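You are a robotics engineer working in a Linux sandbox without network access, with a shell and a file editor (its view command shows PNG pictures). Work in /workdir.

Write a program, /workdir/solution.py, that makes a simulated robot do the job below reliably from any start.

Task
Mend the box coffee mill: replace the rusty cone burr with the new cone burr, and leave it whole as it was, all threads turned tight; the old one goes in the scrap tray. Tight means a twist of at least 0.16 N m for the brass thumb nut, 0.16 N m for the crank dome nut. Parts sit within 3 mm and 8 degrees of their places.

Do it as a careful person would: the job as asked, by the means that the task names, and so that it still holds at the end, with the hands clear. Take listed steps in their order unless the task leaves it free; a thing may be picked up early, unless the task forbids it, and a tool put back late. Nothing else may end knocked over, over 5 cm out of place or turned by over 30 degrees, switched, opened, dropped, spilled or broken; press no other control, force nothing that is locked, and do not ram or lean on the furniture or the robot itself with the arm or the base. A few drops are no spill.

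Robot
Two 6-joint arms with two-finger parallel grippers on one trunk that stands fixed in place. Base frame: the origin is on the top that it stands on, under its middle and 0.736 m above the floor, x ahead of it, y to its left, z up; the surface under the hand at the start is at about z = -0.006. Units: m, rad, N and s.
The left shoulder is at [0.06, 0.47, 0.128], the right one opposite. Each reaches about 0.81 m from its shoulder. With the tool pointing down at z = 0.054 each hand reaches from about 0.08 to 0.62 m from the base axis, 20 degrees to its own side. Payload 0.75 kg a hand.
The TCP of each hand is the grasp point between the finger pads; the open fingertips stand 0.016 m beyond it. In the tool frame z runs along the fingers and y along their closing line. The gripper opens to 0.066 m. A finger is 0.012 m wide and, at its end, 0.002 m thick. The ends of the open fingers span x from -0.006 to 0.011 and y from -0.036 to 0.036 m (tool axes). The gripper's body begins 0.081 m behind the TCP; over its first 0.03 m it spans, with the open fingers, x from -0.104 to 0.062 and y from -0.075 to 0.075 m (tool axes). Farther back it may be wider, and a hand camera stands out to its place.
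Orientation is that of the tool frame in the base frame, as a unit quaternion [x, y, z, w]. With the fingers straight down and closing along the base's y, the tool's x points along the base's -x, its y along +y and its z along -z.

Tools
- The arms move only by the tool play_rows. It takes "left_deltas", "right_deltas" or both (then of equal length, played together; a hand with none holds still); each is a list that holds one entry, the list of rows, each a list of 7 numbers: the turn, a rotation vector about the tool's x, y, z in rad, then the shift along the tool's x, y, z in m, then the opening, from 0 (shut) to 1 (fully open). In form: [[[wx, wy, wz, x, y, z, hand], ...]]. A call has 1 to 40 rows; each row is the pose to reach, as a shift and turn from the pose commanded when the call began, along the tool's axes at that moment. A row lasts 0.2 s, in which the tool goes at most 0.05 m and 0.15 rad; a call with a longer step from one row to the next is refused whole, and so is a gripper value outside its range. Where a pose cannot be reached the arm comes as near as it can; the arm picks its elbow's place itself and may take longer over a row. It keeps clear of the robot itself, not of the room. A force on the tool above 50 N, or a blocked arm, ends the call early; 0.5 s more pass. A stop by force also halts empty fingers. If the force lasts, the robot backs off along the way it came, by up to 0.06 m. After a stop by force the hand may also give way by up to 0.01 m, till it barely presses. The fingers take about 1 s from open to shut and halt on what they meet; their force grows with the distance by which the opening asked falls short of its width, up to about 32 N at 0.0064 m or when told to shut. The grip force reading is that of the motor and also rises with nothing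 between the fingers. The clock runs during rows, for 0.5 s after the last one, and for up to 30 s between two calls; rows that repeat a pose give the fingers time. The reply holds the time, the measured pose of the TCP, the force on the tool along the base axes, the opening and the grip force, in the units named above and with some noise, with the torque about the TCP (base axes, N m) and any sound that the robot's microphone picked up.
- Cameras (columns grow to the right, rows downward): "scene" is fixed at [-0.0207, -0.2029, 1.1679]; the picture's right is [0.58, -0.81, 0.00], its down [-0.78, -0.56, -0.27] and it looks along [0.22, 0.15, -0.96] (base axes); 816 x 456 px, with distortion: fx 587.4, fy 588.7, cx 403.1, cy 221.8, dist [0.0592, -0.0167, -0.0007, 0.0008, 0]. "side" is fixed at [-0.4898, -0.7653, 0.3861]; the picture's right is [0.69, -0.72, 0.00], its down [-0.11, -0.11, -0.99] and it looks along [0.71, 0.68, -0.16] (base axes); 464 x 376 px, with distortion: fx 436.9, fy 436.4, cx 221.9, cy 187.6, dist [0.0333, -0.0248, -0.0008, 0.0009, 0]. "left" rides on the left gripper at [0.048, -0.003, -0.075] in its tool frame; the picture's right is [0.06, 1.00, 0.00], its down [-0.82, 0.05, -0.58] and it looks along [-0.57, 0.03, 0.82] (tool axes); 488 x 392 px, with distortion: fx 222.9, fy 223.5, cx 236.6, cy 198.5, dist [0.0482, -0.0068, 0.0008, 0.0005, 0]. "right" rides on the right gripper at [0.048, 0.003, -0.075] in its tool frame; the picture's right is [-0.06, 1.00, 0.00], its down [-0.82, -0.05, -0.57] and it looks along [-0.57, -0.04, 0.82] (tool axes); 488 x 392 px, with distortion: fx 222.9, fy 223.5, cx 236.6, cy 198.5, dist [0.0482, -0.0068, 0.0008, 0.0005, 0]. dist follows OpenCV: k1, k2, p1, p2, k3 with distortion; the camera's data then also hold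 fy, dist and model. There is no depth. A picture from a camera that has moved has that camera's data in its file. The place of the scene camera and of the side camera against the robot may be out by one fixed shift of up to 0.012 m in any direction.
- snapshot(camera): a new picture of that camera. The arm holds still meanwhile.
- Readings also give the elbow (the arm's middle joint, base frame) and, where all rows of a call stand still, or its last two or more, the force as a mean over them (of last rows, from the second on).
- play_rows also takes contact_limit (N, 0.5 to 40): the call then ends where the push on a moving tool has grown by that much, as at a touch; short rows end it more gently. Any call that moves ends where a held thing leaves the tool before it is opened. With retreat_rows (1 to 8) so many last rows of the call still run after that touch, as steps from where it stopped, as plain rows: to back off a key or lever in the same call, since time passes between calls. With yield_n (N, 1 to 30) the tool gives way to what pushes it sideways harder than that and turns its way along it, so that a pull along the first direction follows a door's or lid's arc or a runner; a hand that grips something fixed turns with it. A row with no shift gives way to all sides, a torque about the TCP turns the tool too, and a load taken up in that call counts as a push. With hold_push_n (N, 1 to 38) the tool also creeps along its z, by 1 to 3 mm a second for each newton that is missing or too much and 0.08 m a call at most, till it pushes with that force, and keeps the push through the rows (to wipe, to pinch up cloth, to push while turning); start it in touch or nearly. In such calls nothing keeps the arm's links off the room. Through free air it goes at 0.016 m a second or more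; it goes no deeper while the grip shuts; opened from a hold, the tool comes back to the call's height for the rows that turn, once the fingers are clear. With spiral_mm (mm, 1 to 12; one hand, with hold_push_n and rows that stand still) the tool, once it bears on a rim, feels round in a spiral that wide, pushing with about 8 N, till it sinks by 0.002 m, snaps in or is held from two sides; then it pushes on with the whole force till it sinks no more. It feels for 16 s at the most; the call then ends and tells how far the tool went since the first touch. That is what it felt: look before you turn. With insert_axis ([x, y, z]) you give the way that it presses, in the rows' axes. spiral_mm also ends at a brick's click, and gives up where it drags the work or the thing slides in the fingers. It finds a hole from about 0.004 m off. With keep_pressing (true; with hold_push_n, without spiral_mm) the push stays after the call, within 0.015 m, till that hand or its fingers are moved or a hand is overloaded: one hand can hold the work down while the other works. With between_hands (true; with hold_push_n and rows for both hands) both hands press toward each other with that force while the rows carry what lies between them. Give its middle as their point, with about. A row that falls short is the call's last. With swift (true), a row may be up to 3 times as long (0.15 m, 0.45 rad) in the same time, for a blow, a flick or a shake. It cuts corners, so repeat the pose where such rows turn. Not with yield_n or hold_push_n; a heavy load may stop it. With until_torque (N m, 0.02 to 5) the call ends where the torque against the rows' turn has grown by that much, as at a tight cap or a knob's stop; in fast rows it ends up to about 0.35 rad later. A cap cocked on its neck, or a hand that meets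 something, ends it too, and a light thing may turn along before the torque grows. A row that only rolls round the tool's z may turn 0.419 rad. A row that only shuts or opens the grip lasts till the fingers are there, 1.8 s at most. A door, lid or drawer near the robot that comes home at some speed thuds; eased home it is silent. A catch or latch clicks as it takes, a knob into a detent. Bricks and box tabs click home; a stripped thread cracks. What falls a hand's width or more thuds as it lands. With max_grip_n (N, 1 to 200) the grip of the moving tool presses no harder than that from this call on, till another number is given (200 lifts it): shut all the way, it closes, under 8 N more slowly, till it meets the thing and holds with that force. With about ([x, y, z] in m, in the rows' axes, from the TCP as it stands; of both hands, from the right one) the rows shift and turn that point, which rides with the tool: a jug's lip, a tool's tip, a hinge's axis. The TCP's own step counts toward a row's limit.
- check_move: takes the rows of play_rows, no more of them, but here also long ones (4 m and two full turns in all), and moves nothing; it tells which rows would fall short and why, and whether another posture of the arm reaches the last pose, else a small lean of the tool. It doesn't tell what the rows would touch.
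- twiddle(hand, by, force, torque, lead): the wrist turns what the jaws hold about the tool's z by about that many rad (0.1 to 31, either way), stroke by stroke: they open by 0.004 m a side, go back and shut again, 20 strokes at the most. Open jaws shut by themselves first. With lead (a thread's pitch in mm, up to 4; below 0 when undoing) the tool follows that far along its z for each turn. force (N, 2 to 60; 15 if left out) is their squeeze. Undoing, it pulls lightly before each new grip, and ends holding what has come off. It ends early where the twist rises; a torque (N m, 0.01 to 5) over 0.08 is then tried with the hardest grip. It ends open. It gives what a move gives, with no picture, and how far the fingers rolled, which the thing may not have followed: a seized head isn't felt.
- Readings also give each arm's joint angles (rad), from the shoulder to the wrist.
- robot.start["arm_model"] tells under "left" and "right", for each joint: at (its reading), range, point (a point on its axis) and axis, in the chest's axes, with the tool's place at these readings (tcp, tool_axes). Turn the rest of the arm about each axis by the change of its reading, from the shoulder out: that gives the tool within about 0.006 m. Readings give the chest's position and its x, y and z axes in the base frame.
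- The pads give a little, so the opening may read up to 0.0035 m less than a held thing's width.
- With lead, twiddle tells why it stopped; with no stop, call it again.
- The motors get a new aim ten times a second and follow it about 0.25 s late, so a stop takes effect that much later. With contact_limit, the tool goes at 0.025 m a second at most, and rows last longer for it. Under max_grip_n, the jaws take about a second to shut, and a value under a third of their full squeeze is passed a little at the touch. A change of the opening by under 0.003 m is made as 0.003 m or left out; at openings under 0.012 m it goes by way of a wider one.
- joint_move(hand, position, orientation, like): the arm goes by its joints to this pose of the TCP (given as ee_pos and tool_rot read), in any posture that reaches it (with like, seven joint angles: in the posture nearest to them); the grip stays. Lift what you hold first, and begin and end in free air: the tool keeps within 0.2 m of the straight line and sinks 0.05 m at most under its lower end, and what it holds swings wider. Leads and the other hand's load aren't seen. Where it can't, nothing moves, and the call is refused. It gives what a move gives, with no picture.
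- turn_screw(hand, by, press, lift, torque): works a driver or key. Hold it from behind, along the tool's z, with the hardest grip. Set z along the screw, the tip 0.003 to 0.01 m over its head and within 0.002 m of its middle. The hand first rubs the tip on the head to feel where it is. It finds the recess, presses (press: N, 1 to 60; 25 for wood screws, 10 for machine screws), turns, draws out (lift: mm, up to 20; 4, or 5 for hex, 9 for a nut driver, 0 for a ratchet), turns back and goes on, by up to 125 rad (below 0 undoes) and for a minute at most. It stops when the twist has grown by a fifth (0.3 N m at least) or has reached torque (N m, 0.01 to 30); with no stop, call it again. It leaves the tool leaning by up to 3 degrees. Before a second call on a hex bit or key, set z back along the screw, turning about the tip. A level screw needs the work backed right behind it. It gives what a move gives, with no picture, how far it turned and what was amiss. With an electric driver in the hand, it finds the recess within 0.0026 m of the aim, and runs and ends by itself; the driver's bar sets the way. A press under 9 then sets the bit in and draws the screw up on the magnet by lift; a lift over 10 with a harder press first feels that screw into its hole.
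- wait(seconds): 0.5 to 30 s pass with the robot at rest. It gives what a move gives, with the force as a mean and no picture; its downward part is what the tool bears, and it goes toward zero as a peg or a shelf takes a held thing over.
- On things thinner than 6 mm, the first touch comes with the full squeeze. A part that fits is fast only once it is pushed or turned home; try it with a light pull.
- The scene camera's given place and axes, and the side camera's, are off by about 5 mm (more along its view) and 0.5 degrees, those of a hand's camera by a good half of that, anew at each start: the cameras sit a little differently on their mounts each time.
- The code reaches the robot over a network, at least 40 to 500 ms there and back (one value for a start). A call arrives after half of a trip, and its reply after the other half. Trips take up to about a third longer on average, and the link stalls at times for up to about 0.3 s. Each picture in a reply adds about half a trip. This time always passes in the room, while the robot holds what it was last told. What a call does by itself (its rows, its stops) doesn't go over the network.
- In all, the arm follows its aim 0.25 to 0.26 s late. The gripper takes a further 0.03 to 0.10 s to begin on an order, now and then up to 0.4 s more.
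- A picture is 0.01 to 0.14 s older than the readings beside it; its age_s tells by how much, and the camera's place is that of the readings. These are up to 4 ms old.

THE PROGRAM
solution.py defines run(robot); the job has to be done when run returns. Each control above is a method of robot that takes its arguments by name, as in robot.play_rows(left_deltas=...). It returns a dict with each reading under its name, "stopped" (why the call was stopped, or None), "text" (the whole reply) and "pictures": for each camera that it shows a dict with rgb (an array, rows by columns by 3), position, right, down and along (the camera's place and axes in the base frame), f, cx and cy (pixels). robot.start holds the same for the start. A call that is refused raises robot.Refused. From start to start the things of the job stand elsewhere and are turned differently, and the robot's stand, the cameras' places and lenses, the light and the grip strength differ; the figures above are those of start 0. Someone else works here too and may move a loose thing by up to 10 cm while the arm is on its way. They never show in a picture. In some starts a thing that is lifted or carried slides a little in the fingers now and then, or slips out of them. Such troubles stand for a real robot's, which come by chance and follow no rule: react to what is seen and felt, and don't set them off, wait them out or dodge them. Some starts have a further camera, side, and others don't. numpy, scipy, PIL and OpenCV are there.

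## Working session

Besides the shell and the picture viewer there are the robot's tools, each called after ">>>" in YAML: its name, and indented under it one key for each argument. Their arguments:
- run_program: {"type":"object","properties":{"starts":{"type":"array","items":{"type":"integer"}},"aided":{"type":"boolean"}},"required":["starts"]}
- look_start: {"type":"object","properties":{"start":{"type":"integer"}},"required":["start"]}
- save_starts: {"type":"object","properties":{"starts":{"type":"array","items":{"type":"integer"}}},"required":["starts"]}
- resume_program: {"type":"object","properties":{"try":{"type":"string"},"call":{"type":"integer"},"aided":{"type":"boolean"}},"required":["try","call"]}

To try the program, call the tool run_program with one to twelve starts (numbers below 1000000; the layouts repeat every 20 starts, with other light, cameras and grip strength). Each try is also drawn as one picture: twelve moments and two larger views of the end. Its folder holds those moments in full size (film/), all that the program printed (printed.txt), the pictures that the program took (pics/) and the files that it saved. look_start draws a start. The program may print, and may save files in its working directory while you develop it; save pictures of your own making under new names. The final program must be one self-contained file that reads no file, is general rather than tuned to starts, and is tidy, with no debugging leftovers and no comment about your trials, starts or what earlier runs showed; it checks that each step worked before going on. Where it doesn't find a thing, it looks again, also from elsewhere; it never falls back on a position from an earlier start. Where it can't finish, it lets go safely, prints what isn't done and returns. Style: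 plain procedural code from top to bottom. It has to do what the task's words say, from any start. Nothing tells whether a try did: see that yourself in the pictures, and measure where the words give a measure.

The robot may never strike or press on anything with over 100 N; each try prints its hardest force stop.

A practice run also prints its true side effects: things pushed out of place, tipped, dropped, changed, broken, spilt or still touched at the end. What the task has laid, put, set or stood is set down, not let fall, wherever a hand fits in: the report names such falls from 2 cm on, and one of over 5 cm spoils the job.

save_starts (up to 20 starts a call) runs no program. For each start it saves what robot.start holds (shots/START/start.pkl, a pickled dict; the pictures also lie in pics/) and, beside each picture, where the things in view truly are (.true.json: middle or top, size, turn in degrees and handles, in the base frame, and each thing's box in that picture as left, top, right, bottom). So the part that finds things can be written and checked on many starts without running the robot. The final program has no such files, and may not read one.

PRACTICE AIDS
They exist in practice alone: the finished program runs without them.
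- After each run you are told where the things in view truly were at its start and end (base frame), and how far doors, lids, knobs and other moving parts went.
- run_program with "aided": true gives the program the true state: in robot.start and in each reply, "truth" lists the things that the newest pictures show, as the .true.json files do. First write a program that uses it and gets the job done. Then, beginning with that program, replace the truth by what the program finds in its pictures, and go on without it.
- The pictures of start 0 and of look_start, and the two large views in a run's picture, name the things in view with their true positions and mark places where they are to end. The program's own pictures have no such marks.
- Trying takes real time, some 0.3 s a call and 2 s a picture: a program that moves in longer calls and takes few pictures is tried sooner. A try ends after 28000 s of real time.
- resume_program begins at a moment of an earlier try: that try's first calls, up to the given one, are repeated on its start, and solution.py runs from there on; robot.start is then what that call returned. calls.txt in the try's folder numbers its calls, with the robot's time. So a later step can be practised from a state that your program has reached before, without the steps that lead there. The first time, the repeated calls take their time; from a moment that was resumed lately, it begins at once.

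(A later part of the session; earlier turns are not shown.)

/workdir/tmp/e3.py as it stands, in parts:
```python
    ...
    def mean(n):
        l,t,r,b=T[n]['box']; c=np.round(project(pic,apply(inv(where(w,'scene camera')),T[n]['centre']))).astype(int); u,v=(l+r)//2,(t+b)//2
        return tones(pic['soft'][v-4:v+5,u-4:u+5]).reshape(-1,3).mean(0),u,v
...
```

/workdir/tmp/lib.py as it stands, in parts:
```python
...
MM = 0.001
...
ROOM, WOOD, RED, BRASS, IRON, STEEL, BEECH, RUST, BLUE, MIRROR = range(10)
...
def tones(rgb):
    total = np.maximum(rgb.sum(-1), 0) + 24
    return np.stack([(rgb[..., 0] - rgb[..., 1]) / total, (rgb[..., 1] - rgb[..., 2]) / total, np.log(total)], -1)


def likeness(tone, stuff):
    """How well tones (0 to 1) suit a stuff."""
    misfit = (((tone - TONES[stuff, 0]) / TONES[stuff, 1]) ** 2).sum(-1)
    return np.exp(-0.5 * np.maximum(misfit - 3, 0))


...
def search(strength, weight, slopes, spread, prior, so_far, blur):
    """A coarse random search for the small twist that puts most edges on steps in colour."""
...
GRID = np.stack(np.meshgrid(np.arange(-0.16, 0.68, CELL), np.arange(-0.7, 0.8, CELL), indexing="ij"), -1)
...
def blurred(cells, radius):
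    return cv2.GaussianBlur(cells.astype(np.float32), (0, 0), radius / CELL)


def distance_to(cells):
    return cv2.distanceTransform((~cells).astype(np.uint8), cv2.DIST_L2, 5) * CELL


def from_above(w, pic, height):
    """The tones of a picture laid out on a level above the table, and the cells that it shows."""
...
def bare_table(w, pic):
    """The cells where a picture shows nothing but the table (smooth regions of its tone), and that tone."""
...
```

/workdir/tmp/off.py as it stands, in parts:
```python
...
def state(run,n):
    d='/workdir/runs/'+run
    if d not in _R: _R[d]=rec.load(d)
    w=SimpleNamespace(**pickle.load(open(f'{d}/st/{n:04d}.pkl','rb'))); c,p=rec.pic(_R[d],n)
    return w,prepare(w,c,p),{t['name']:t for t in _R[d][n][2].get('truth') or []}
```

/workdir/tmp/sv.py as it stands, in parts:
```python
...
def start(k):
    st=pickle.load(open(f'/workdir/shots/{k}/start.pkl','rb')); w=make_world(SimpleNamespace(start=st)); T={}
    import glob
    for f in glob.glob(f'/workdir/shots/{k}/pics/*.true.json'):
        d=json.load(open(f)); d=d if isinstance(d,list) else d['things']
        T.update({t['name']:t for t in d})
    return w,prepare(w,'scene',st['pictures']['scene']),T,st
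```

```bash
cd /workdir; cat src/70_plan.py; cat tmp/off.py
```

```text
# ---------------------------------------------------------------- choosing hands, grips and places

PUT_BACK_UNTURNED = ("ring burr", "hopper", "crank")
KNOB = np.array([90, 0, 27]) * MM  # of the crank
STROKE = 1.6  # rad that the wrist rolls in one stroke on a nut
CLUTTER_HEIGHT = 0.08
OVERHANG = 0.08  # how far a sill or a shelf may stand out over the table

# Balls (centre, radius) that cover the camera's mast, its foot and the feet of the arms.
BODY = np.array([(0.013 - 0.32 * z, 0, z, 0.04) for z in np.arange(0, 0.6, 0.02)] + [(0, 0, 0.06, 0.055)]
                + [(0.06, y, z, 0.06) for y in (-0.47, 0.47) for z in (0.05, 0.1, 0.15)])

# In millimetres: the middle of the grip, the opening on the way there, the width
# that the fingers close on, and how far above its seat the part is clear of the mill.
GRIPS = {part: SimpleNamespace(at=np.array(at) * MM, opening=opening * MM, width=width * MM, clear=clear * MM)
         for part, at, opening, width, clear in [
    ("mill", (0, 0, 153), 26, 12, 0),
    ("dome nut", (0, 0, 9), 36, 23.5, 10.2),
    ("crank", (0, 0, 6), 44, 21.3, 22.2),
    ("near thumb nut", (0, 0, 9.5), 34, 23.5, 11.7),
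    ("far thumb nut", (0, 0, 9.5), 34, 23.5, 11.7),
    ("hopper", (-34.6, 0, 56.4), 20, 4, 96),
    ("ring burr", (0, 0, 13), 66, 50, 92.2),
    ("rusty burr", (0, 0, 25), 40, 21.3, 92.2),
    ("new burr", (0, 0, 25), 40, 21.3, 92.2)]}


def has_fallen_over(w, part):
    return tilt_of(where(w, part)) > 45 * DEG


def needs_end_grip(w, part):
    """On slippery pads the crank sags, and has to be put back. It cannot sag if the fingers close
    along its arm, but then they hold no more than the top of its hub."""
    return part == "crank" and w.put_back.count(part) > 1 and not has_fallen_over(w, part)


def ways_to_grip(w, part, anyhow=False):
    """Tool poses in the part's frame. What has fallen over is taken aslant, to be turned up on the way.
    To get a part out of a tight corner, it may be taken anyhow."""
    at, tilt, beyond, skews = GRIPS[part].at, round(tilt_of(where(w, part)) / DEG), 0, [0]
    sides = {"hopper": [(-90, 13), (90, -13)], "crank": [(0, 0), (180, 0)]}.get(part, [(0, 0)])
    leans = [0] if part in (*NUTS, "crank") else [0, 10, -10, 20]
    if has_fallen_over(w, part):
        leans = [tilt - lean for lean in (0, 20, 30, 40)] + [lean - tilt for lean in (0, 20, 30, 40, 50)]
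        beyond = 4 * MM
        if part == "crank":
            at, sides = KNOB, [(-90, 0), (90, 0)]
        elif part in NUTS:
            at = at - (0, 0, 1.5 * MM)
    elif needs_end_grip(w, part) and not anyhow:
        at, sides = at + (0, 0, 7.5 * MM), [(-90, 0), (90, 0)]
    if anyhow:
        leans = [plumb + lean for plumb in {tilt, -tilt} for lean in (0, 18, -18, 33, -33)]
        skews = [0] if part == "hopper" else [0, 15, -15, 30, -30]
    from_pads = pose((-1.5 * MM, 0, 4 * MM - TIP))
    return [upright(at * w.scale, heading * DEG)
            @ pointing_down((beyond * np.sign(ahead), 0, 0), 0, ahead * DEG, aside * DEG)
            @ upright((0, 0, 0), skew * DEG) @ from_pads
            for heading, aside in sides for ahead in leans for skew in skews]


def stance(w, part, grasp):
    """The pose, as upright as the grasp allows, in which to put a part down on the table."""
    tilt, height = next(rest for rest in ways_to_rest(part) if lean_of(grasp) - rest[0] < 56 * DEG)
    lean = min(lean_of(grasp) - tilt, 40 * DEG)
    return pose((0, 0, where(w, "table")[2, 3] + height * w.scale), twist(tipped(grasp, np.pi - lean) @ inv(grasp))[:3])


def turns_round(count):
    return [upright((0, 0, 0), 2 * np.pi * i / count) for i in range(count)]


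def symmetries(part):
    return turns_round({"hopper": 2, "crank": 1}.get(part, 24))


def map_table(w, pic):
    """Notes which cells lie by a wall or are seen to be covered by something large, and how far
    each cell is from anything at all, from unknown things, and from tall unknown things."""
    bare, _ = bare_table(w, pic)
    unknown = ~bare & (distance_to(stuff_toward(w, pic, ~bare, 0) != ROOM) > 0.022)
    outline = cv2.convexHull(cv2.findNonZero(bare.astype(np.uint8)))
    beyond = cv2.fillConvexPoly(np.zeros(bare.shape, np.uint8), outline, 1) == 0
    beyond[-1] = True
    w.by_wall = distance_to(beyond & (GRID[..., 0] > 0.25)) < OVERHANG
    w.covered = distance_to(~bulky(~unknown | ~from_above(w, pic, 0)[1] | (GRID[..., 0] < 0.15))) > 0.012
    tall = bulky(~unknown) | w.by_wall
    w.room = np.minimum(distance_to(~bare), distance_to(beyond) - OVERHANG)
    w.to_unknown, w.to_tall = distance_to(unknown), distance_to(tall) - distance_to(~tall)


def gap_to_things(w, balls, part):
    """How far balls stay from all known things but one part."""
    gap = np.ones(balls.shape[:-1])
    for name in located(w):
        if name != part:
            for solid, _, back in placed(w.shapes[name], where(w, name), w.scale):
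                points = apply(back, balls[..., :3])
                if "profile" in solid:
                    points[..., 0], points[..., 1] = np.hypot(points[..., 0], points[..., 1]), 0
                outside = points - np.clip(points, solid["low"], solid["high"])
                gap = np.minimum(gap, np.linalg.norm(outside, axis=-1) * MM * w.scale)
    return gap - balls[..., 3]


def clearance(w, balls, part):
    """The same, but also from the robot's body and from unknown things."""
    centres, cells = balls[..., :3], cell_of(balls)
    gap = (np.linalg.norm(centres[..., None, :] - BODY[:, :3], axis=-1) - BODY[:, 3]).min(-1)
    gap = np.minimum(gap, w.to_tall[cells] + 0.1 * centres[..., 2])
    gap = np.minimum(gap, np.hypot(w.to_unknown[cells], np.maximum(centres[..., 2] - CLUTTER_HEIGHT, 0)))
    return np.minimum(gap - balls[..., 3], gap_to_things(w, balls, part))


def crowding(w, balls, part):
    return np.exp(1.5 - np.maximum(clearance(w, balls, part), -0.05) / 0.015).sum(-1)


def awkwardness(w, hand, part, at, grasp):
    """The cost of holding a part at a pose, with the lift and the twists that go with that."""
    tools, arm = [at @ grasp], w.arms[hand]
    if lean_of(tools[0]) > 52 * DEG:
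        return np.inf
    if at[2, 3] > 0.05:
        tools.append(raised(at, GRIPS[part].clear * w.scale) @ grasp)
        if part in (*NUTS, "new burr"):
            tools += [at @ upright((0, 0, 0), side * STROKE / 2) @ grasp for side in (-1, 1)]
    elif lean_of(tools[0]) > ASLANT:
        tools.append(drawn_back(tools[0], 0.08))
        tools.append(raised(tipped(tools[1], np.pi - ASLANT), 0.16))
    costs, q = [], None
    for T in tools:
        q, lean = posture(arm, T, q)
        strain = 0.5 * lean / DEG + 6 * max(0.9 - q[2], 0) + 3 * lean_of(T)
        strain += 0.1 * q[5] ** 2 + 100 * max(abs(q[5]) - 2.7, 0) + 3 * max(lean_of(T) / DEG - 41, 0)
        balls = hand_balls(T, GRIPS[part].opening)
        if at[2, 3] < 0.05:
            gaps = np.minimum(gap_to_things(w, balls, part), balls[:, 2] - where(w, "table")[2, 3])
            strain += 30 * np.maximum(5 - gaps / MM, 0).max()
        if lean_of(T) > ASLANT or tilt_of(at) > 45 * DEG:
            balls = np.vstack([balls, np.c_[forward(arm, q)[2][3:5], [0.045] * 2]])
            strain += 150 * (clearance(w, balls[6:], part).min() < -3 * MM) + 100 * (q[2] < 0.8)
        costs.append(strain + crowding(w, balls, part))
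    return np.mean(costs)


def is_hemmed_in(w, part):
    grasps = [turn @ way for way in ways_to_grip(w, part) for turn in symmetries(part)]
    return all(awkwardness(w, hand, part, where(w, part), grasp) > 30 for hand in HANDS for grasp in grasps)


def grasps_needed(at, grasp):
    """A grasp and, for a part that is not upright at that pose, those that can turn it further."""
    T = at @ grasp
    leans = (-40 * DEG, 40 * DEG) if tilt_of(at) > 45 * DEG else ()
    return [grasp] + [inv(at) @ pointing_down(T[:3, 3], heading_of(T), lean) for lean in leans]


def free_spots(w, hand, part, grasp):
    """A few of the roomiest poses on the table for a part that the hand holds."""
    arm, spots = w.arms[hand], GRID[::8, ::8][w.room[::8, ::8] > 0.02]
    out = spots - arm.points[0, :2]
    near = (np.abs(np.linalg.norm(out, axis=1) - 0.36) < 0.14) & (spots[:, 0] > 0.08 - 0.4 * np.abs(spots[:, 1]))
    spots, out = np.c_[spots[near], np.zeros((near.sum(), 2))], out[near]
    detour = 3 * np.linalg.norm(spots[:, :2] - where(w, "mill")[:2, 3], axis=1)
    detour += ((np.linalg.norm(out, axis=1) - 0.36) / 0.07) ** 2
    length, radius = {"hopper": ((-0.05, 0.05), 0.055), "crank": ((0, 0.09), 0.015),
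                      "ring burr": ((0, 0), 0.028)}.get(part, ((0, 0), 0.015))
    best = []
    for turn in turns_round(12) if len(spots) else []:
        at = turn @ stance(w, part, grasp)
        footprint = spots[:, None] + np.c_[apply(at, np.outer(np.linspace(*length, 4), (1, 0, 0))), [radius] * 4]
        room = np.minimum(w.room[cell_of(footprint)] - radius, clearance(w, footprint, part)).min(1)
        balls = np.vstack([hand_balls(at @ needed, GRIPS[part].opening) for needed in grasps_needed(at, grasp)])
        cost = np.exp(3 - room / 0.015) + crowding(w, spots[:, None] + balls, part)
        cost += detour + 0.3 * wrap(np.arctan2(out[:, 1], out[:, 0]) - heading_of(at @ grasp)) ** 2
        best.append((cost.min() + tilt_of(at) / DEG, pose(spots[cost.argmin(), :3]) @ at))
    return sorted(best, key=lambda pair: pair[0])[:3]


def best_goal(w, hand, part, grasp, place):
    """The cheapest pose, with its cost, in which to put a part on the "mill", the "tray" or the "table"."""
    if place == "table":
        goals = free_spots(w, hand, part, grasp)
    else:
        middle = seat_of(w, part) if place == "mill" else raised(where(w, "tray"), 3.5 * MM)
        goals = [(0, middle @ turn) for turn in turns_round(1 if part in PUT_BACK_UNTURNED else 24)]
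    costs = [(extra + sum(awkwardness(w, hand, part, at, needed) for needed in grasps_needed(at, grasp)), at)
             for extra, at in goals]
    return min(costs, key=lambda pair: pair[0], default=(np.inf, None))


def choose_grip(w, part, place):
    """The hand and the grasp that suit both where a part is and where it is to go.
    What has been tried before counts as worse."""
    ways, options = ways_to_grip(w, part, place == w.parent[part] == "table" and is_hemmed_in(w, part)), []
    for hand in HANDS:
        for number, way in enumerate(ways):
            choice = part, place, hand, number
            picks = sorted([(awkwardness(w, hand, part, where(w, part), turn @ way), turn @ way)
                            for turn in symmetries(part)], key=lambda pair: pair[0])
            for here, grasp in picks if place == "mill" and part in PUT_BACK_UNTURNED else picks[:1]:
                cost = (here + best_goal(w, hand, part, grasp, place)[0]) * 1.2 ** w.tried.count(choice)
                options.append((cost + 2 * sum(old[:3] == choice[:3] for old in w.tried), hand, grasp, choice))
    cost, hand, grasp, choice = min(options, key=lambda option: option[0])
    L("plan", part, place, hand, f"cost {cost:.1f} other {min(o[0] for o in options if o[1] != hand):.1f} heading {heading_of(where(w, part) @ grasp)/DEG:.0f} lean {180-tilt_of(grasp)/DEG:.0f}", posture(w.arms[hand], where(w, part) @ grasp))  #DEV
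    if not np.isfinite(cost):
        raise Trouble(f"neither hand can take the {part} to the {place}")
    w.tried.append(choice)
    return hand, grasp


import pickle,time,rec,lib
from lib import *
np.set_printoptions(suppress=True,precision=1,linewidth=200)
lib.L=print; lib.fmt=fmt=lambda T:f"{T[:3,3]*1000} yaw {yaw_of(T)/DEG:.0f} tilt {tilt_of(T)/DEG:.0f}"
lib._tracked=lambda w,pic,name,fits,j,ok: print('  track',name,[round(f.share,2) for f in fits],j,ok,fmt(where(w,name)))
_R={}
def state(run,n):
    d='/workdir/runs/'+run
    if d not in _R: _R[d]=rec.load(d)
    w=SimpleNamespace(**pickle.load(open(f'{d}/st/{n:04d}.pkl','rb'))); c,p=rec.pic(_R[d],n)
    return w,prepare(w,c,p),{t['name']:t for t in _R[d][n][2].get('truth') or []}
```

View /workdir/runs/060_start153/pics/148_scene.png

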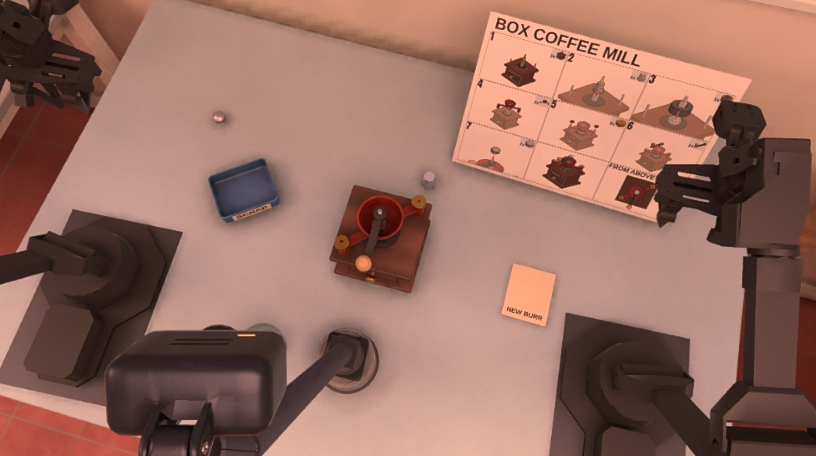

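```bash
cd /workdir; cat src/30_fit.py | sed -n 1,120p; ls runs/060_start153/st | tail -8
```

```text
# ---------------------------------------------------------------- fitting outlines to a picture

def to_pixels(pic, xy):
    k1, k2, p1, p2, k3 = pic.get("dist", np.zeros(5))
    x, y = xy[..., 0], xy[..., 1]
    r2 = np.minimum(x * x + y * y, 3.0)
    gain = 1 + r2 * (k1 + r2 * (k2 + r2 * k3))
    u = x * gain + 2 * p1 * x * y + p2 * (r2 + 2 * x * x)
    v = y * gain + 2 * p2 * x * y + p1 * (r2 + 2 * y * y)
    return np.stack([pic["f"] * u + pic["cx"], pic.get("fy", pic["f"]) * v + pic["cy"]], -1)


def project(pic, points):
    """Pixels of points given in the camera's frame."""
    return to_pixels(pic, points[..., :2] / np.maximum(points[..., 2:], 1e-3))


def placed(shape, T, scale):
    """Each solid of a shape with its maps to and from the frame that T is given in."""
    maps = [T @ np.diag([scale * MM] * 3 + [1]) @ solid["frame"] for solid in shape]
    return [(solid, out, np.linalg.inv(out)) for solid, out in zip(shape, maps)]


def hit_lathe(profile, eye, rays):
    (r0, z0), (r1, z1) = profile[:-1].T, profile[1:].T
    flat = z1 == z0
    flare = np.where(flat, 0, (r1 - r0) / (z1 - z0))
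    r_eye, dz = r0 + flare * (eye[2] - z0), rays[:, 2:]
    a = (rays[:, :2] ** 2).sum(1)[:, None] - (flare * dz) ** 2
    b = (rays[:, :2] @ eye[:2])[:, None] - r_eye * flare * dz
    root = np.sqrt(b * b - a * (eye[:2] @ eye[:2] - r_eye ** 2))
    t = (z0 - eye[2]) / dz
    r = np.hypot(eye[0] + t * rays[:, :1], eye[1] + t * rays[:, 1:2])
    depth = np.where(flat & ((r - r0) * (r - r1) <= 0) & (t > 0), t, np.inf)
    for t in ((-b - root) / a, (-b + root) / a):
        z = eye[2] + t * dz
        depth = np.minimum(depth, np.where(~flat & ((z - z0) * (z - z1) <= 0) & (t > 0), t, np.inf))
    return depth.min(1)


def hit_block(solid, eye, rays, depth):
    rounding = solid["rounding"]
    if not rounding:
        return depth
    for _ in range(12):
        at = eye + depth[:, None] * rays
        core = np.clip(at, solid["low"] + rounding, solid["high"] - rounding)
        gap = np.linalg.norm(at - core, axis=1) - rounding
        depth = depth + gap / np.linalg.norm(rays, axis=1)
    return np.where(gap < 0.1, depth, np.inf)


def cast(solids, xy):
    """Depth and stuff of what each of the camera's rays meets first."""
    view = np.c_[xy, np.ones(len(xy))]
    depth, stuff = np.full(len(xy), 9.0), np.full(len(xy), ROOM)
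    with np.errstate(all="ignore"):
        for solid, _, back in solids:
            eye, rays = back[:3, 3], view @ back[:3, :3].T
            a, b = (solid["low"] - eye) / rays, (solid["high"] - eye) / rays
            enter, leave = np.minimum(a, b).max(1), np.maximum(a, b).min(1)
            some = np.flatnonzero((enter < leave) & (leave > 0) & (enter < depth))
            if not len(some):
                continue
            if "profile" in solid:
                t = hit_lathe(solid["profile"], eye, rays[some])
            else:
                t = hit_block(solid, eye, rays[some], enter[some])
            nearer = t < depth[some]
            depth[some[nearer]], stuff[some[nearer]] = t[nearer], solid["stuff"]
    return depth, stuff


def along_line(a, b, step):
    """Rows of (point, tangent) along a straight edge."""
    length = np.linalg.norm(b - a)
    count = int(length / step + 0.5)
    share = (np.arange(count) + 0.5) / max(count, 1)
    return np.c_[a + np.outer(share, b - a), np.tile((b - a) / length, (count, 1))]


def lathe_outline(profile, eye, step):
    rows = []
    for r, z in profile[profile[:, 0] > 0]:
        angle = np.linspace(0, 2 * np.pi, int(2 * np.pi * r / step) + 3, endpoint=False)
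        c, s = np.cos(angle), np.sin(angle)
        rows.append(np.c_[r * c, r * s, z + 0 * c, -s, c, 0 * c])
    for (r0, z0), (r1, z1) in zip(profile[:-1], profile[1:]):
        if z1 > z0:
            graze = (r0 + (r1 - r0) / (z1 - z0) * (eye[2] - z0)) / max(np.hypot(*eye[:2]), 1e-6)
            for side in (1, -1) if abs(graze) < 1 else ():
                angle = np.arctan2(eye[1], eye[0]) + side * np.arccos(graze)
                c, s = np.cos(angle), np.sin(angle)
                rows.append(along_line(np.array([r0 * c, r0 * s, z0]), np.array([r1 * c, r1 * s, z1]), step))
    return np.vstack(rows)


def block_outline(solid, eye, step):
    rows, rounding = [np.zeros((0, 6))], solid["rounding"]
    ends = np.array([solid["low"] + rounding, solid["high"] - rounding])
    for j, k in ((1, 2), (2, 0), (0, 1)):
        for side_j, side_k in ((0, 0), (0, 1), (1, 0), (1, 1)):
            edge = ends.copy()
            edge[:, j], edge[:, k] = ends[side_j, j], ends[side_k, k]
            if rounding:
                sight = eye - edge[0]
                normal = np.array([-sight[k], sight[j]]) / np.hypot(sight[j], sight[k])
                normal *= np.sign(normal[0] * (side_j - 0.5))
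                if normal[1] * (side_k - 0.5) <= 0:
                    continue
                edge[:, [j, k]] += rounding * normal
            rows.append(along_line(edge[0], edge[1], step))
    return np.vstack(rows)


def visible_edges(pic, solids, others):
    """Points on the edges that should show, their normals in the picture and the stuff on either side."""
    points, tangents = [], []
    for solid, out, back in solids:
        eye = back[:3, 3]
0098.pkl
0100.pkl
0107.pkl
0109.pkl
0111.pkl
0118.pkl
0120.pkl
map.pkl
```

```bash
cd /workdir; cat src/40_state.py
```

```text
# ---------------------------------------------------------------- the arms' geometry

STRAIGHTEST_ELBOW = 0.5
JOINT_MARGINS = [(0.1, 0.05, 0.25, 0.1, 0.05, 0.1), (-0.1, -0.05, -0.1, -0.1, -0.02, -0.1)]


def make_arm(start, hand):
    model, chest = start["arm_model"][hand], np.round(start["chest position"], 3)
    used = [i for i, axis in enumerate(model["axis"]) if np.linalg.norm(axis) > 0.5]
    arm = SimpleNamespace(used=used, opening=1.0, strain=np.zeros(6), holds=None)
    arm.zero, arm.range = np.array(model["at"])[used], np.array(model["range"])[used]
    arm.points, arm.axes = np.array(model["point"])[used] + chest, np.array(model["axis"])[used]
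    arm.axes /= np.linalg.norm(arm.axes, axis=1)[:, None]
    arm.home = from_axes(model["tool_axes"], model["tcp"] + chest)
    arm.q, arm.width = arm.zero.copy(), start[hand + "_gripper_width"]
    arm.wrist = apply(inv(arm.home), arm.points[4])
    stretched = forward(arm, np.array([0, 0, STRAIGHTEST_ELBOW, 0, 0, 0]))[2]
    arm.span = np.linalg.norm(stretched[4] - stretched[1])
    return arm


def forward(arm, q):
    """The tool's pose, its Jacobian (tool axes) and the joints' places."""
    T, axes, points = np.eye(4), [], []
    for axis, point, angle in zip(arm.axes, arm.points, q - arm.zero):
        axes.append(T[:3, :3] @ axis)
        points.append(apply(T, point))
        joint = pose(turn=axis * angle)
        joint[:3, 3] = point - joint[:3, :3] @ point
        T = T @ joint
    T, axes, points = T @ arm.home, np.array(axes), np.array(points)
    return T, np.c_[axes @ T[:3, :3], np.cross(axes, T[:3, 3] - points) @ T[:3, :3]].T, points


def inverse(arm, T, q):
    """Joint angles near q for a tool pose, and whether the arm can take them."""
    for _ in range(20):
        now, slopes, _ = forward(arm, q)
        miss = twist(inv(now) @ T)
        if np.abs(miss).max() < 1e-5:
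            break
        step = np.linalg.solve(slopes.T @ slopes + 1e-6 * np.eye(6), slopes.T @ miss)
        q = q + step * min(1, 0.5 / np.abs(step).max())
    low, high = arm.range.T + JOINT_MARGINS
    return q, np.abs(miss).max() < 1e-4 and ((low < q) & (q < high)).all()


def camera_pose(pic):
    return from_axes([pic["right"], pic["down"], pic["along"]], pic["position"])


# ---------------------------------------------------------------- what is known, and how well

def make_world(robot):
    """Every frame has a parent, a pose in that parent and six rows of the covariance."""
    w = SimpleNamespace(robot=robot, parent={}, local={}, seated=set(SEATS) - {"new burr"},
                        shapes=dict(SHAPES), scale=1.0, tried=[], put_back=[], views=[], last_seen={})
    w.arms = {hand: make_arm(robot.start, hand) for hand in HANDS}
    w.errors = {hand + kind: np.zeros(6) for hand in HANDS for kind in (" joints", " slack")}
    names = ["scale", "table", "scene camera", "left camera", "right camera", *SHAPES, *w.errors]
    w.rows = {name: slice(6 * i, 6 * i + 6) for i, name in enumerate(names)}
    w.cov = np.zeros((6 * len(names),) * 2)
    loosen(w, "scale", [0.04, 0, 0, 0, 0, 0])
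    attach(w, "table", None, pose((0, 0, -0.004)), doubt(0, 0, 0, 5))
    for part in w.seated:
        w.parent[part], w.local[part] = "mill", SEATS[part]
    attach(w, "scene camera", None, camera_pose(robot.start["pictures"]["scene"]), doubt(0.5, 0.5, 7, 10))
    for hand, arm in w.arms.items():
        loosen(w, hand + " joints", np.array([1.5, 0.7, 0.7, 3, 2, 3]) * DEG)
        seen_from = camera_pose(robot.start["pictures"][hand])
        arm.mount = inv(arm.home) @ seen_from
        attach(w, hand + " camera", hand, seen_from, doubt(0.3, 0.3, 3, 3))
    return w


def imagined(w):
    """A copy to try a guess on."""
    return SimpleNamespace(**dict(vars(w), parent=dict(w.parent), local=dict(w.local), seated=set(w.seated),
                                  errors=dict(w.errors), cov=w.cov.copy()))


def doubt(tilt, yaw, across, height):
    """Standard deviations of a pose, from degrees and millimetres."""
    return np.array([tilt * DEG, tilt * DEG, yaw * DEG, across * MM, across * MM, height * MM])


def loosen(w, name, sigmas):
    """Adds doubt along a frame's own axes or, for a thing on the table, along the table's."""
    axes = np.kron(np.eye(2), w.local[name][:3, :3]) if w.parent.get(name) == "table" else np.eye(6)
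    axes[:, 2] *= name not in ROUND
    w.cov[w.rows[name], w.rows[name]] += axes.T @ np.diag(np.square(sigmas)) @ axes


def forget(w, name):
    w.cov[w.rows[name], :] = w.cov[:, w.rows[name]] = 0


def attach(w, name, parent, T, sigmas):
    """From now on the frame rides with the parent; T is its pose in the base frame."""
    local = inv(where(w, parent)) @ T
    if parent == "mill":
        local[:3, 3] /= w.scale
    w.parent[name], w.local[name] = parent, local
    w.seated.discard(name)
    forget(w, name)
    loosen(w, name, sigmas)


def true_joints(w, hand):
    return w.arms[hand].q + w.errors[hand + " joints"] + w.errors[hand + " slack"]


def sized(w, T):
    return pose(T[:3, 3] * (w.scale - 1)) @ T


def where(w, name):
    """The best guess of a frame's true pose in the base frame."""
    if name is None:
        return np.eye(4)
    if name in HANDS:
        return forward(w.arms[name], true_joints(w, name))[0]
    parent = w.parent[name]
    return where(w, parent) @ (sized(w, w.local[name]) if parent == "mill" else w.local[name])


def seat_of(w, part):
    return where(w, "mill") @ sized(w, SEATS[part])


def located(w):
    """The things whose places are known."""
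    return [name for name in SHAPES if w.parent.get(name) in (*HANDS, *w.parent)]


def sensitivity(w, name, camera):
    """How the pose of a frame, seen from a camera, changes with each row of the state."""
    slopes, back = np.zeros((6, len(w.cov))), inv(where(w, name))
    for frame, sign in ((name, 1), (camera, -1)):
        while frame is not None:
            carry = sign * adjoint(back @ where(w, frame))
            if frame in HANDS:
                carry = carry @ forward(w.arms[frame], true_joints(w, frame))[1]
                slopes[:, w.rows[frame + " joints"]] += carry
                slopes[:, w.rows[frame + " slack"]] += carry
                break
            slopes[:, w.rows[frame]] += carry
            frame = w.parent[frame]
    if name not in HANDS:
        origin = where(w, "mill" if w.parent[name] == "mill" else name)[:3, 3]
        slopes[3:, w.rows["scale"].start] = back[:3, :3] @ (where(w, camera)[:3, 3] - origin)
    return slopes


def learn(w, slopes, spread, step, info):
    """The Kalman update for one fitted pose."""
    gain = w.cov @ slopes.T
    change = gain @ np.linalg.solve(spread, step)
    w.cov -= gain @ info @ np.linalg.inv(np.eye(6) + spread @ info) @ gain.T
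    w.cov = (w.cov + w.cov.T) / 2
    w.scale *= 1 + change[w.rows["scale"].start]
    for name in w.local:
        w.local[name] = w.local[name] @ untwist(change[w.rows[name]])
    for name in w.errors:
        w.errors[name] = w.errors[name] + change[w.rows[name]]


# ---------------------------------------------------------------- looking

def finger_outlines(w, hand):
    return [(FINGER + (0, w.arms[hand].width / 2, 0)) * (1, side, 1) for side in (-1, 1)]


def hand_balls(tool, opening):
    """Balls (centre, radius) that stand for the gripper."""
    centres = HAND_BALLS[:, :3] + np.outer(HAND_BALLS[:, 4], (0, opening / 2, 0))
    return np.c_[apply(tool, centres), HAND_BALLS[:, 3]]


def prepare(w, camera, pic):
    pic = dict(pic, camera=camera + " camera", hidden=np.zeros(pic["rgb"].shape[:2], np.uint8))
    overexposure = max(np.percentile(pic["rgb"].sum(2), 75) / 520, 1)
    pic["soft"] = cv2.GaussianBlur((pic["rgb"] / overexposure).astype(np.float32), (0, 0), 0.7)
    pic["spacing"] = 3.0 if camera in HANDS else 1.5  # pixels between the points of an outline
    pic["faint"] = 4  # the step in colour that counts as half an edge
    if camera in HANDS:
        arm = w.arms[camera]
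        arm.q = inverse(arm, camera_pose(pic) @ inv(arm.mount), arm.q)[0]
        for outline in finger_outlines(w, camera):
            uv = project(pic, apply(inv(w.local[pic["camera"]]), outline))
            uv = np.vstack([uv, (uv[-1, 0], 2000), (uv[0, 0], 2000)])
            cv2.fillPoly(pic["hidden"], [np.round(uv).astype(np.int32)], 1)
        pic["hidden"] = cv2.dilate(pic["hidden"], np.ones((7, 7), np.uint8))
    else:
        for hand, arm in w.arms.items():
            tool, _, joints = forward(arm, true_joints(w, hand))
            balls = np.vstack([np.c_[np.linspace(a, b, 9), [0.06] * 9] for a, b in zip(joints, joints[1:])]
                              + [hand_balls(tool, arm.width) + (0, 0, 0, 0.012)])
            centres = apply(inv(where(w, pic["camera"])), balls[:, :3])
            for (u, v), radius in zip(project(pic, centres), pic["f"] * balls[:, 3] / centres[:, 2]):
                cv2.circle(pic["hidden"], (int(u), int(v)), int(radius), 1, -1)
    return pic


def snapshot(w, camera):
    return prepare(w, camera, w.robot.snapshot(camera=camera)["pictures"][camera])


def match(w, pic, name):
    """Fits one body (the mill with all that is seated on it) without believing it yet."""
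    to_camera = inv(where(w, pic["camera"]))
    group = [name] + (sorted(w.seated) if name == "mill" else [])
    members = [(w.shapes[part], inv(where(w, name)) @ where(w, part)) for part in group]
    others = [solid for part in located(w) if part not in group
              for solid in placed(w.shapes[part], to_camera @ where(w, part), w.scale)]

    def edges_at(T):
        return visible_edges(pic, [s for shape, at in members for s in placed(shape, T @ at, w.scale)], others)

    slopes = sensitivity(w, name, pic["camera"])
    spread = slopes @ w.cov @ slopes.T + np.diag(doubt(0.15, 0.1, 0.15, 0.25) ** 2)
    step, info, share = fit(pic, edges_at, to_camera @ where(w, name), spread)
    return SimpleNamespace(update=(slopes, spread, step, info), share=share)


def track(w, pic, name, creep, jump, least=0.22):
    """Measures a body that has most likely stayed within creep, but may have jumped."""
    fits = []
    for sigmas in (creep, jump):
        guess = imagined(w)
        loosen(guess, name, sigmas)
        fits.append(match(guess, pic, name))
    jumped = fits[1].share > max(fits[0].share + 0.08, 0.28)
    found = fits[int(jumped)]
    if found.share >= least:
        loosen(w, name, jump if jumped else creep)
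        learn(w, *found.update)
    _tracked(w, pic, name, fits, jumped, found.share >= least)  #DEV
    return found.share >= least


def calibrate_camera(w, hand):
    """Finds how the hand's camera sits from the outlines of its fingers."""
    pic = snapshot(w, hand)
    pic["hidden"][:] = 0
    rows = []
    for side, outline in zip((1, -1), finger_outlines(w, hand)):
        for i in (2, 4, 5):
            rows.append(along_line(outline[i], outline[i + 1], 1.2 * MM)[1:-1] * (1, 1, 1, side, side, side))
    rows = np.vstack(rows)

    def edges_at(T):
        points = apply(T, rows[:, :3])
        return dict(points=points, normals=normals_in_picture(points, rows[:, 3:] @ T[:3, :3].T),
                    sides=np.repeat([[IRON], [ROOM]], len(rows), 1), weight=np.ones(len(rows)))

    slopes = sensitivity(w, hand, pic["camera"])
    spread = slopes @ w.cov @ slopes.T + np.diag(doubt(0.1, 0.1, 0.15, 0.15) ** 2)
    step, info, share = fit(pic, edges_at, inv(w.local[pic["camera"]]), spread)
    if share > 0.4:
        learn(w, slopes, spread, step, info)
    return share > 0.4
```

```bash
cd /workdir; sed -n 120,232p src/30_fit.py
```

```text
        eye = back[:3, 3]
        step = pic["spacing"] * np.linalg.norm(eye - (solid["low"] + solid["high"]) / 2) / pic["f"]
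        rows = lathe_outline(solid["profile"], eye, step) if "profile" in solid else block_outline(solid, eye, step)
        points.append(apply(out, rows[:, :3]))
        tangents.append(rows[:, 3:] @ out[:3, :3].T)
    points, tangents = np.vstack(points), np.vstack(tangents)
    uv = np.round(project(pic, points)).astype(int)
    shown = (points[:, 2] > 0.02) & (uv > 2).all(1) & (uv < np.array(pic["hidden"].shape[::-1]) - 3).all(1)
    shown[shown] = pic["hidden"][uv[shown, 1], uv[shown, 0]] == 0
    points, normals = points[shown], normals_in_picture(points[shown], tangents[shown])
    beside = points[:, :2] / points[:, 2:] + np.array([-2.2, -0.4, 0.4, 2.2])[:, None, None] * normals / pic["f"]
    depth, stuff = (x.reshape(4, -1) for x in cast(solids + others, beside.reshape(-1, 2)))
    behind = depth[1:3] / points[:, 2] - 1
    shown = (behind.max(0) > -0.008) & (np.abs(behind).min(0) < 0.048)
    shown &= (stuff[0] == stuff[1]) & (stuff[2] == stuff[3])
    weight = np.where(stuff[1] != stuff[2], 1.0, np.where(np.abs(behind[0] - behind[1]) > 0.03, 0.5, 0.35))
    return dict(points=points[shown], normals=normals[shown], sides=stuff[1:3, shown], weight=weight[shown])


def normals_in_picture(points, tangents):
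    run = tangents[:, :2] - points[:, :2] / points[:, 2:] * tangents[:, 2:]
    return np.c_[run[:, 1], -run[:, 0]] / (np.linalg.norm(run, axis=1)[:, None] + 1e-12)


def tones(rgb):
    total = np.maximum(rgb.sum(-1), 0) + 24
    return np.stack([(rgb[..., 0] - rgb[..., 1]) / total, (rgb[..., 1] - rgb[..., 2]) / total, np.log(total)], -1)


def likeness(tone, stuff):
    """How well tones (0 to 1) suit a stuff."""
    misfit = (((tone - TONES[stuff, 0]) / TONES[stuff, 1]) ** 2).sum(-1)
    return np.exp(-0.5 * np.maximum(misfit - 3, 0))


def probe(pic, edges, reach):
    """Offsets (pixels) and strengths of the steps in colour across each edge, in half-pixel columns."""
    points, normals, (minus, plus) = edges["points"], edges["normals"], edges["sides"][:, :, None]
    offsets = np.arange(-2 * reach - 4, 2 * reach + 5) * 0.5
    colour = 0
    for aside in (-1.2, 1.2, 0):
        shift = offsets[None, :, None] * normals[:, None] + aside * (normals[:, ::-1] * (-1, 1))[:, None]
        uv = to_pixels(pic, (points[:, :2] / points[:, 2:])[:, None] + shift / pic["f"]).astype(np.float32)
        colour = colour + cv2.remap(pic["soft"], uv, None, cv2.INTER_CUBIC, borderMode=cv2.BORDER_REPLICATE) / 3
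    free = cv2.remap(pic["hidden"], uv, None, cv2.INTER_NEAREST, borderValue=1)[:, 4:-4] == 0
    tone = tones(colour)
    suits = free * likeness(tone[:, :-8], minus) * likeness(tone[:, 8:], plus)
    change = TONES[plus, 0] - TONES[minus, 0]
    way = change / (TONES[plus, 1] ** 2 + TONES[minus, 1] ** 2)
    due, got = (way * change).sum(2), (way * (tone[:, 8:] - tone[:, :-8])).sum(2)
    suits *= np.where(due > 1, np.clip(got / (0.4 * due + 1e-9), 0, 1), 1)
    steepness = np.linalg.norm(colour[:, 5:-3] - colour[:, 3:-5], axis=2)
    a, b, c = steepness[:, :-2], steepness[:, 1:-1], steepness[:, 2:]
    peak = (b > a) & (b >= c)
    above_grain = np.maximum(b - 1.5, 0)
    return (offsets[5:-5] + peak * 0.25 * (a - c) / np.minimum(a - 2 * b + c, -1e-6),
            peak * suits[:, 1:-1] * above_grain / (above_grain + pic["faint"]))


def search(strength, weight, slopes, spread, prior, so_far, blur):
    """A coarse random search for the small twist that puts most edges on steps in colour."""
    rng = np.random.default_rng(0)
    some = rng.permutation(len(slopes))[:350]
    strength, weight, slopes = strength[some].astype(np.float32), weight[some], slopes[some]
    best = np.zeros((1, 6))
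    while True:
        table = cv2.GaussianBlur(strength, (int(blur * 6) * 2 + 1, 1), 2 * blur) * 5 * blur
        table = np.minimum(table, 0.8) * weight[:, None] / weight.sum()
        table[:, [0, -1]] = 0
        tries = np.repeat(best, 1500 // len(best), 0)
        tries = np.vstack([best, tries + rng.multivariate_normal(np.zeros(6), spread, len(tries))])
        columns = np.clip(np.round(2 * tries @ slopes.T).astype(int) + table.shape[1] // 2, 0, table.shape[1] - 1)
        merit = table[np.arange(len(table)), columns].sum(1)
        merit -= 0.003 * ((tries + so_far) @ prior * (tries + so_far)).sum(1)
        best = tries[np.argsort(-merit)[:30]]
        if blur <= 1.2:
            return best[0]
        spread, blur = 0.5 * np.cov(best.T) + 0.03 * spread, max(0.6 * blur, 1.2)


def fit(pic, edges_at, guess, spread):
    """Fits a body's pose in the camera's frame. Gives the twist from the guess, its
    information matrix and the share of the outline that was found."""
    prior, T, reach = np.linalg.inv(spread), guess, None
    for turn in range(4):
        edges = edges_at(T)
        points, normals, weight = edges["points"], edges["normals"], edges["weight"]
        if weight.sum() < 8:
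            return np.zeros(6), np.zeros((6, 6)), 0.0
        pull = np.c_[normals, -(normals * points[:, :2]).sum(1) / points[:, 2]] * pic["f"] / points[:, 2:] @ T[:3, :3]
        slopes = np.c_[np.cross(apply(inv(T), points), pull), pull]
        last = reach == 4
        if reach is None:
            reach = int(np.clip(3 * np.percentile(np.sqrt((slopes @ spread * slopes).sum(1)), 90), 4, 60))
        else:
            reach = max(4, reach // 4)
        offsets, strength = probe(pic, edges, reach)
        so_far, step = twist(inv(guess) @ T), np.zeros(6)
        if reach > 4:
            step = search(strength, weight, slopes, spread * 0.06 ** turn, prior, so_far, reach / 5)
        for slack in (2, 1.5, 1, 0.8, 0.7, 0.7):
            misses = offsets - (slopes @ step)[:, None]
            chosen = np.arange(len(points)), (strength * np.exp(-0.5 * (misses / (1.5 * slack)) ** 2)).argmax(1)
            found = weight * strength[chosen] * np.exp(-0.5 * (misses[chosen] / slack) ** 2)
            info = slopes.T @ (slopes * found[:, None])
            step = step + np.linalg.solve(info + prior, slopes.T @ (found * misses[chosen]) - prior @ (so_far + step))
        T = T @ untwist(step)
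        if last:
            break
    pic.setdefault("marks", []).append((apply(T @ inv(T @ inv(untwist(step))), points), found / weight))  #DEV
    return twist(inv(guess) @ T), info, found.sum() / weight.sum()
```

```bash
cd /workdir/tmp; export OMP_NUM_THREADS=1; cat ../src/*.py > lib.py; cat > t153.py <<'E'
from off import *
import os
for f in sorted(os.listdir('/workdir/runs/060_start153/st')):
    if f=='map.pkl': continue
    n=int(f[:4]); w,pic,_=state('060_start153',n)
    if pic['camera']!='scene camera': continue
    tone, shown = from_above(w, pic, 0)
    steepness = np.linalg.norm(np.gradient(blurred(tone * (3, 3, 1), 2.5 * MM), axis=(0, 1)), axis=(0, 3))
    eye=(0.15,0)
    near = shown & (np.linalg.norm(GRID - eye, axis=2) < 0.3)
    smooth = shown & (steepness < 0.01 + 2 * np.percentile(steepness[near], 30))
    sel=near & smooth & (likeness(tone, ROOM) > 0.5)
    np.set_printoptions(precision=3)
    print(n,sel.sum(),(near&smooth).sum(),np.median(tone[sel],axis=0),np.median(tone[near&smooth],axis=0), bare_table(w,pic)[0].sum())
    count, labels, stats, _ = cv2.connectedComponentsWithStats((distance_to(~smooth) > 5 * MM).astype(np.uint8))
    for i in range(1,count):
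        if stats[i,4]>2000: print('    ',stats[i,4],np.median(tone[labels==i],axis=0))
E
python3 t153.py
```

```text
3 955 47867 [0.08  0.02  5.957] [0.085 0.024 6.2  ] 130619
     120587 [0.087 0.027 6.177]
6 984 47893 [0.08  0.02  5.955] [0.085 0.024 6.2  ] 130557
     120517 [0.087 0.027 6.177]
26 938 47996 [0.08  0.019 5.819] [0.085 0.024 6.2  ] 131037
     120973 [0.087 0.027 6.177]
33 948 48004 [0.08  0.019 5.821] [0.085 0.024 6.2  ] 130984
     120933 [0.087 0.027 6.177]
42 939 47893 [0.08  0.02  5.839] [0.085 0.024 6.2  ] 130780
     120752 [0.087 0.027 6.177]
43 940 47909 [0.079 0.019 5.818] [0.085 0.024 6.2  ] 130836
     120768 [0.087 0.027 6.177]
120 865 47856 [ 0.03  -0.051  5.67 ] [0.085 0.024 6.201] 0
     119884 [0.087 0.027 6.178]
```

```bash
cd /workdir; cat src/20_model.py | head -50; grep -n "bare_table" src/*.py
```

```text
# ---------------------------------------------------------------- shapes
# In millimetres, for a mill 150 mm wide; the true size is measured. A part's
# frame lies on its bore at its lowest point.

ROOM, WOOD, RED, BRASS, IRON, STEEL, BEECH, RUST, BLUE, MIRROR = range(10)

# Mean and spread of (red - green, green - blue, log brightness) for each stuff.
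TONES = np.array([
    [[-.03, -.03, 5.9], [.06, .06, .6]],
    [[.10, .02, 5.2], [.06, .05, .6]],
    [[.36, -.01, 5.1], [.14, .05, .6]],
    [[.09, .25, 5.7], [.07, .10, .6]],
    [[.00, -.02, 4.9], [.04, .04, .6]],
    [[-.01, -.03, 5.7], [.06, .06, .7]],
    [[.09, .08, 6.0], [.05, .05, .5]],
    [[.17, .06, 5.1], [.08, .06, .6]],
    [[-.12, -.16, 5.3], [.06, .07, .6]],
    [[.03, .02, 5.5], [.15, .15, 1.]]])


def lathe(stuff, profile, at=(0, 0)):
    """An upright solid of revolution from (radius, height) pairs."""
    profile = np.array(profile, float)
    radius, heights = profile[:, 0].max(), profile[:, 1]
    return dict(stuff=stuff, profile=profile, frame=pose((*at, 0)),
                low=np.array([-radius, -radius, heights.min() - 0.01]),
                high=np.array([radius, radius, heights.max() + 0.01]))


def block(stuff, low, high, rounding=0.0):
    return dict(stuff=stuff, frame=np.eye(4), rounding=rounding,
                low=np.array(low, float), high=np.array(high, float))


def tray_shape(x, y):
    """An open tray, from half its length and half its width."""
    walls = [((-x, -y), (3.4 - x, y)), ((x - 3.4, -y), (x, y)), ((-x, -y), (x, 3.4 - y)), ((-x, y - 3.4), (x, y))]
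    return [block(BLUE, (1 - x, 1 - y, 0), (x - 1, y - 1, 3.5))] + [block(BLUE, (*a, 0), (*b, 27.5)) for a, b in walls]


STUD = 75 / 2 ** 0.5
CONE = [(0, 0), (15.4, 0), (15, 7), (11, 20), (11, 30), (10.4, 31), (0, 31)]
THUMB_NUT = [lathe(MIRROR, [(3.3, 0), (8, 0), (8, 4.7), (12.55, 4.7), (12.55, 13)]),
             lathe(BRASS, [(12.55, 13), (11.6, 14), (3.3, 14), (3.3, 0)])]
SHAPES = {
    "mill": [block(WOOD, (-75, -75, 78), (75, 75, 92), 5),
             block(WOOD, (-75, -75, 0), (75, 75, 14), 5),
             block(WOOD, (-62, -62, 10), (62, 62, 82), 1),
             lathe(IRON, [(33.2, 92), (33.2, 96), (0, 96)]),
             block(STEEL, (-6, -6, 96), (6, 6, 165)),
src/60_find.py:44:def bare_table(w, pic):
src/60_find.py:86:    bare, usual = bare_table(w, pic)
src/70_plan.py:81:    bare, _ = bare_table(w, pic)
```

```bash
cd /workdir/tmp; export OMP_NUM_THREADS=1; cat > tcast.py <<'E'
import glob,cv2,numpy as np,re
from lib import tones,likeness,ROOM
np.set_printoptions(precision=3,suppress=True)
seen={}
for d in sorted(glob.glob('/workdir/runs/*_start*'))+sorted(glob.glob('/workdir/shots/*')):
    s=int(re.findall(r'\d+',d)[-1]) if 'shots' in d else int(re.search(r'start(\d+)',d).group(1))
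    if s in seen: continue
    r=[]
    for c in ('scene','left','right'):
        f=sorted(glob.glob(d+f'/pics/000_{c}.png'))
        if not f: break
        im=cv2.imread(f[0])[...,::-1].astype(np.float32)
        h,w=im.shape[:2]
        t=tones(im[h//4:3*h//4,w//5:3*w//5] if c=='scene' else im[:h//2]).reshape(-1,3)
        r.append(np.median(t,0))
    if len(r)==3: seen[s]=np.array(r)
A=np.array(list(seen.values())); S=np.array(list(seen))
print(len(S))
for i,c in enumerate(('scene','left','right')):
    print(c,np.percentile(A[:,i],[0,2,10,50,90,98,100],axis=0).T)
l=likeness(A[:,0],ROOM)
for k in np.argsort(l)[:14]: print(S[k],l[k].round(2),A[k].ravel())
E
python3 tcast.py
```

```text
155
scene [[-0.095 -0.082 -0.069 -0.046 -0.022 -0.011  0.086]
 [-0.101 -0.094 -0.073 -0.043 -0.02  -0.002  0.025]
 [ 5.894  5.951  6.018  6.203  6.368  6.434  6.509]]
left [[-0.089 -0.082 -0.069 -0.042 -0.019 -0.006  0.018]
 [-0.106 -0.088 -0.076 -0.044 -0.015  0.004  0.017]
 [ 5.927  5.946  6.025  6.176  6.324  6.461  6.609]]
right [[-0.083 -0.078 -0.065 -0.041 -0.014 -0.003  0.01 ]
 [-0.116 -0.087 -0.069 -0.039 -0.008  0.004  0.014]
 [ 5.811  5.961  6.091  6.232  6.406  6.492  6.603]]
153 0.43 [ 0.086  0.025  6.127 -0.043 -0.058  6.064 -0.051 -0.057  6.303]
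4 1.0 [-0.087 -0.013  6.17  -0.051 -0.029  6.075 -0.06  -0.005  6.346]
16 1.0 [-0.018 -0.042  5.951 -0.035 -0.106  6.019 -0.053 -0.076  5.966]
1 1.0 [-0.058 -0.062  6.182 -0.035 -0.083  5.979 -0.041 -0.077  6.221]
11 1.0 [-0.065 -0.061  6.273 -0.082 -0.041  6.263 -0.044 -0.069  6.321]
7 1.0 [-0.05  -0.052  6.096 -0.053 -0.068  6.234 -0.052 -0.025  6.293]
19 1.0 [-0.032 -0.056  6.221 -0.052 -0.066  6.201 -0.064 -0.056  6.273]
18 1.0 [-0.095 -0.048  6.144 -0.084 -0.039  6.26  -0.066 -0.035  6.138]
2 1.0 [-0.041 -0.044  6.12  -0.044 -0.047  6.293 -0.033 -0.076  6.144]
3 1.0 [-0.045 -0.043  6.201 -0.027 -0.075  6.057 -0.036 -0.004  6.186]
5 1.0 [-0.048 -0.079  5.976 -0.079 -0.052  5.94  -0.064 -0.045  6.211]
10 1.0 [-0.018 -0.058  6.184 -0.04  -0.042  6.203 -0.006  0.006  6.292]
8 1.0 [-0.037 -0.043  6.142 -0.01  -0.023  6.221 -0.046 -0.057  6.213]
9 1.0 [-0.05  -0.041  6.271 -0.004 -0.027  6.146 -0.065 -0.007  6.186]
```

```bash
cd /workdir/tmp; export OMP_NUM_THREADS=1; cat > tcast.py <<'E'
import glob,cv2,numpy as np,re
np.set_printoptions(precision=3,suppress=True)
seen={}
for d in sorted(glob.glob('/workdir/runs/*_start*'))+sorted(glob.glob('/workdir/shots/*')):
    s=int(re.findall(r'\d+',d)[-1]) if 'shots' in d else int(re.search(r'start(\d+)',d).group(1))
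    for c in ('scene','left','right'):
        f=sorted(glob.glob(d+f'/pics/000_{c}.png'))
        if not f or (s,c) in seen: continue
        im=cv2.imread(f[0])[...,::-1].astype(np.float32)
        h,w=im.shape[:2]
        m=np.log(np.median(im[h//4:3*h//4,w//4:3*w//4] if c=='scene' else im[h//8:h//2,w//4:3*w//4],axis=(0,1))/(134,157,178)); m-=m.mean()
        m2=np.log(np.median(im[h//5:3*h//5,w//4:3*w//4],axis=(0,1))/(134,157,178)); m2-=m2.mean()
        seen[s,c]=(m,f[0],m2)
for c in ('scene','left','right'):
    A=np.array([v[0] for k,v in seen.items() if k[1]==c]); B=np.array([v[2] for k,v in seen.items() if k[1]==c])
    print(c,A.mean(0),A.std(0),np.percentile(np.abs(A).max(1),[50,80,90,95,98,100]),np.percentile(np.abs(B).max(1),[50,80,90,95,98,100]))
top=sorted(seen.items(),key=lambda kv:-np.abs(kv[1][2]).max())[:9]
ims=[]
for k,v in top:
    print(k,v[0],v[2]); ims.append(cv2.resize(cv2.imread(v[1]),(400,280)))
cv2.imwrite('v.jpg',np.vstack([np.hstack(ims[i:i+3]) for i in (0,3,6)]))
E
python3 tcast.py
```

```text
scene [ 0.01  -0.006 -0.005] [0.052 0.036 0.047] [0.047 0.072 0.09  0.101 0.113 0.353] [0.047 0.073 0.096 0.122 0.139 0.363]
left [ 0.007 -0.003 -0.004] [0.051 0.034 0.051] [0.051 0.076 0.099 0.113 0.126 0.149] [0.048 0.078 0.106 0.138 0.153 0.161]
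right [ 0.002 -0.001 -0.   ] [0.04  0.034 0.044] [0.047 0.067 0.077 0.094 0.106 0.169] [0.045 0.068 0.085 0.096 0.11  0.161]
(153, 'scene') [ 0.353 -0.062 -0.291] [ 0.363 -0.067 -0.296]
(19, 'scene') [ 0.085 -0.067 -0.018] [ 0.18 -0.09 -0.09]
(529, 'left') [ 0.107  0.013 -0.12 ] [ 0.157  0.005 -0.161]
(131, 'right') [-0.079 -0.09   0.169] [-0.076 -0.085  0.161]
(69, 'left') [ 0.083  0.028 -0.111] [ 0.111  0.048 -0.159]
(89, 'left') [ 0.076  0.047 -0.123] [ 0.114  0.045 -0.159]
(88, 'left') [ 0.123  0.026 -0.149] [ 0.131  0.022 -0.153]
(8, 'left') [ 0.142 -0.016 -0.126] [ 0.146 -0.013 -0.133]
(15, 'left') [ 0.143 -0.076 -0.067] [ 0.143 -0.07  -0.073]
```

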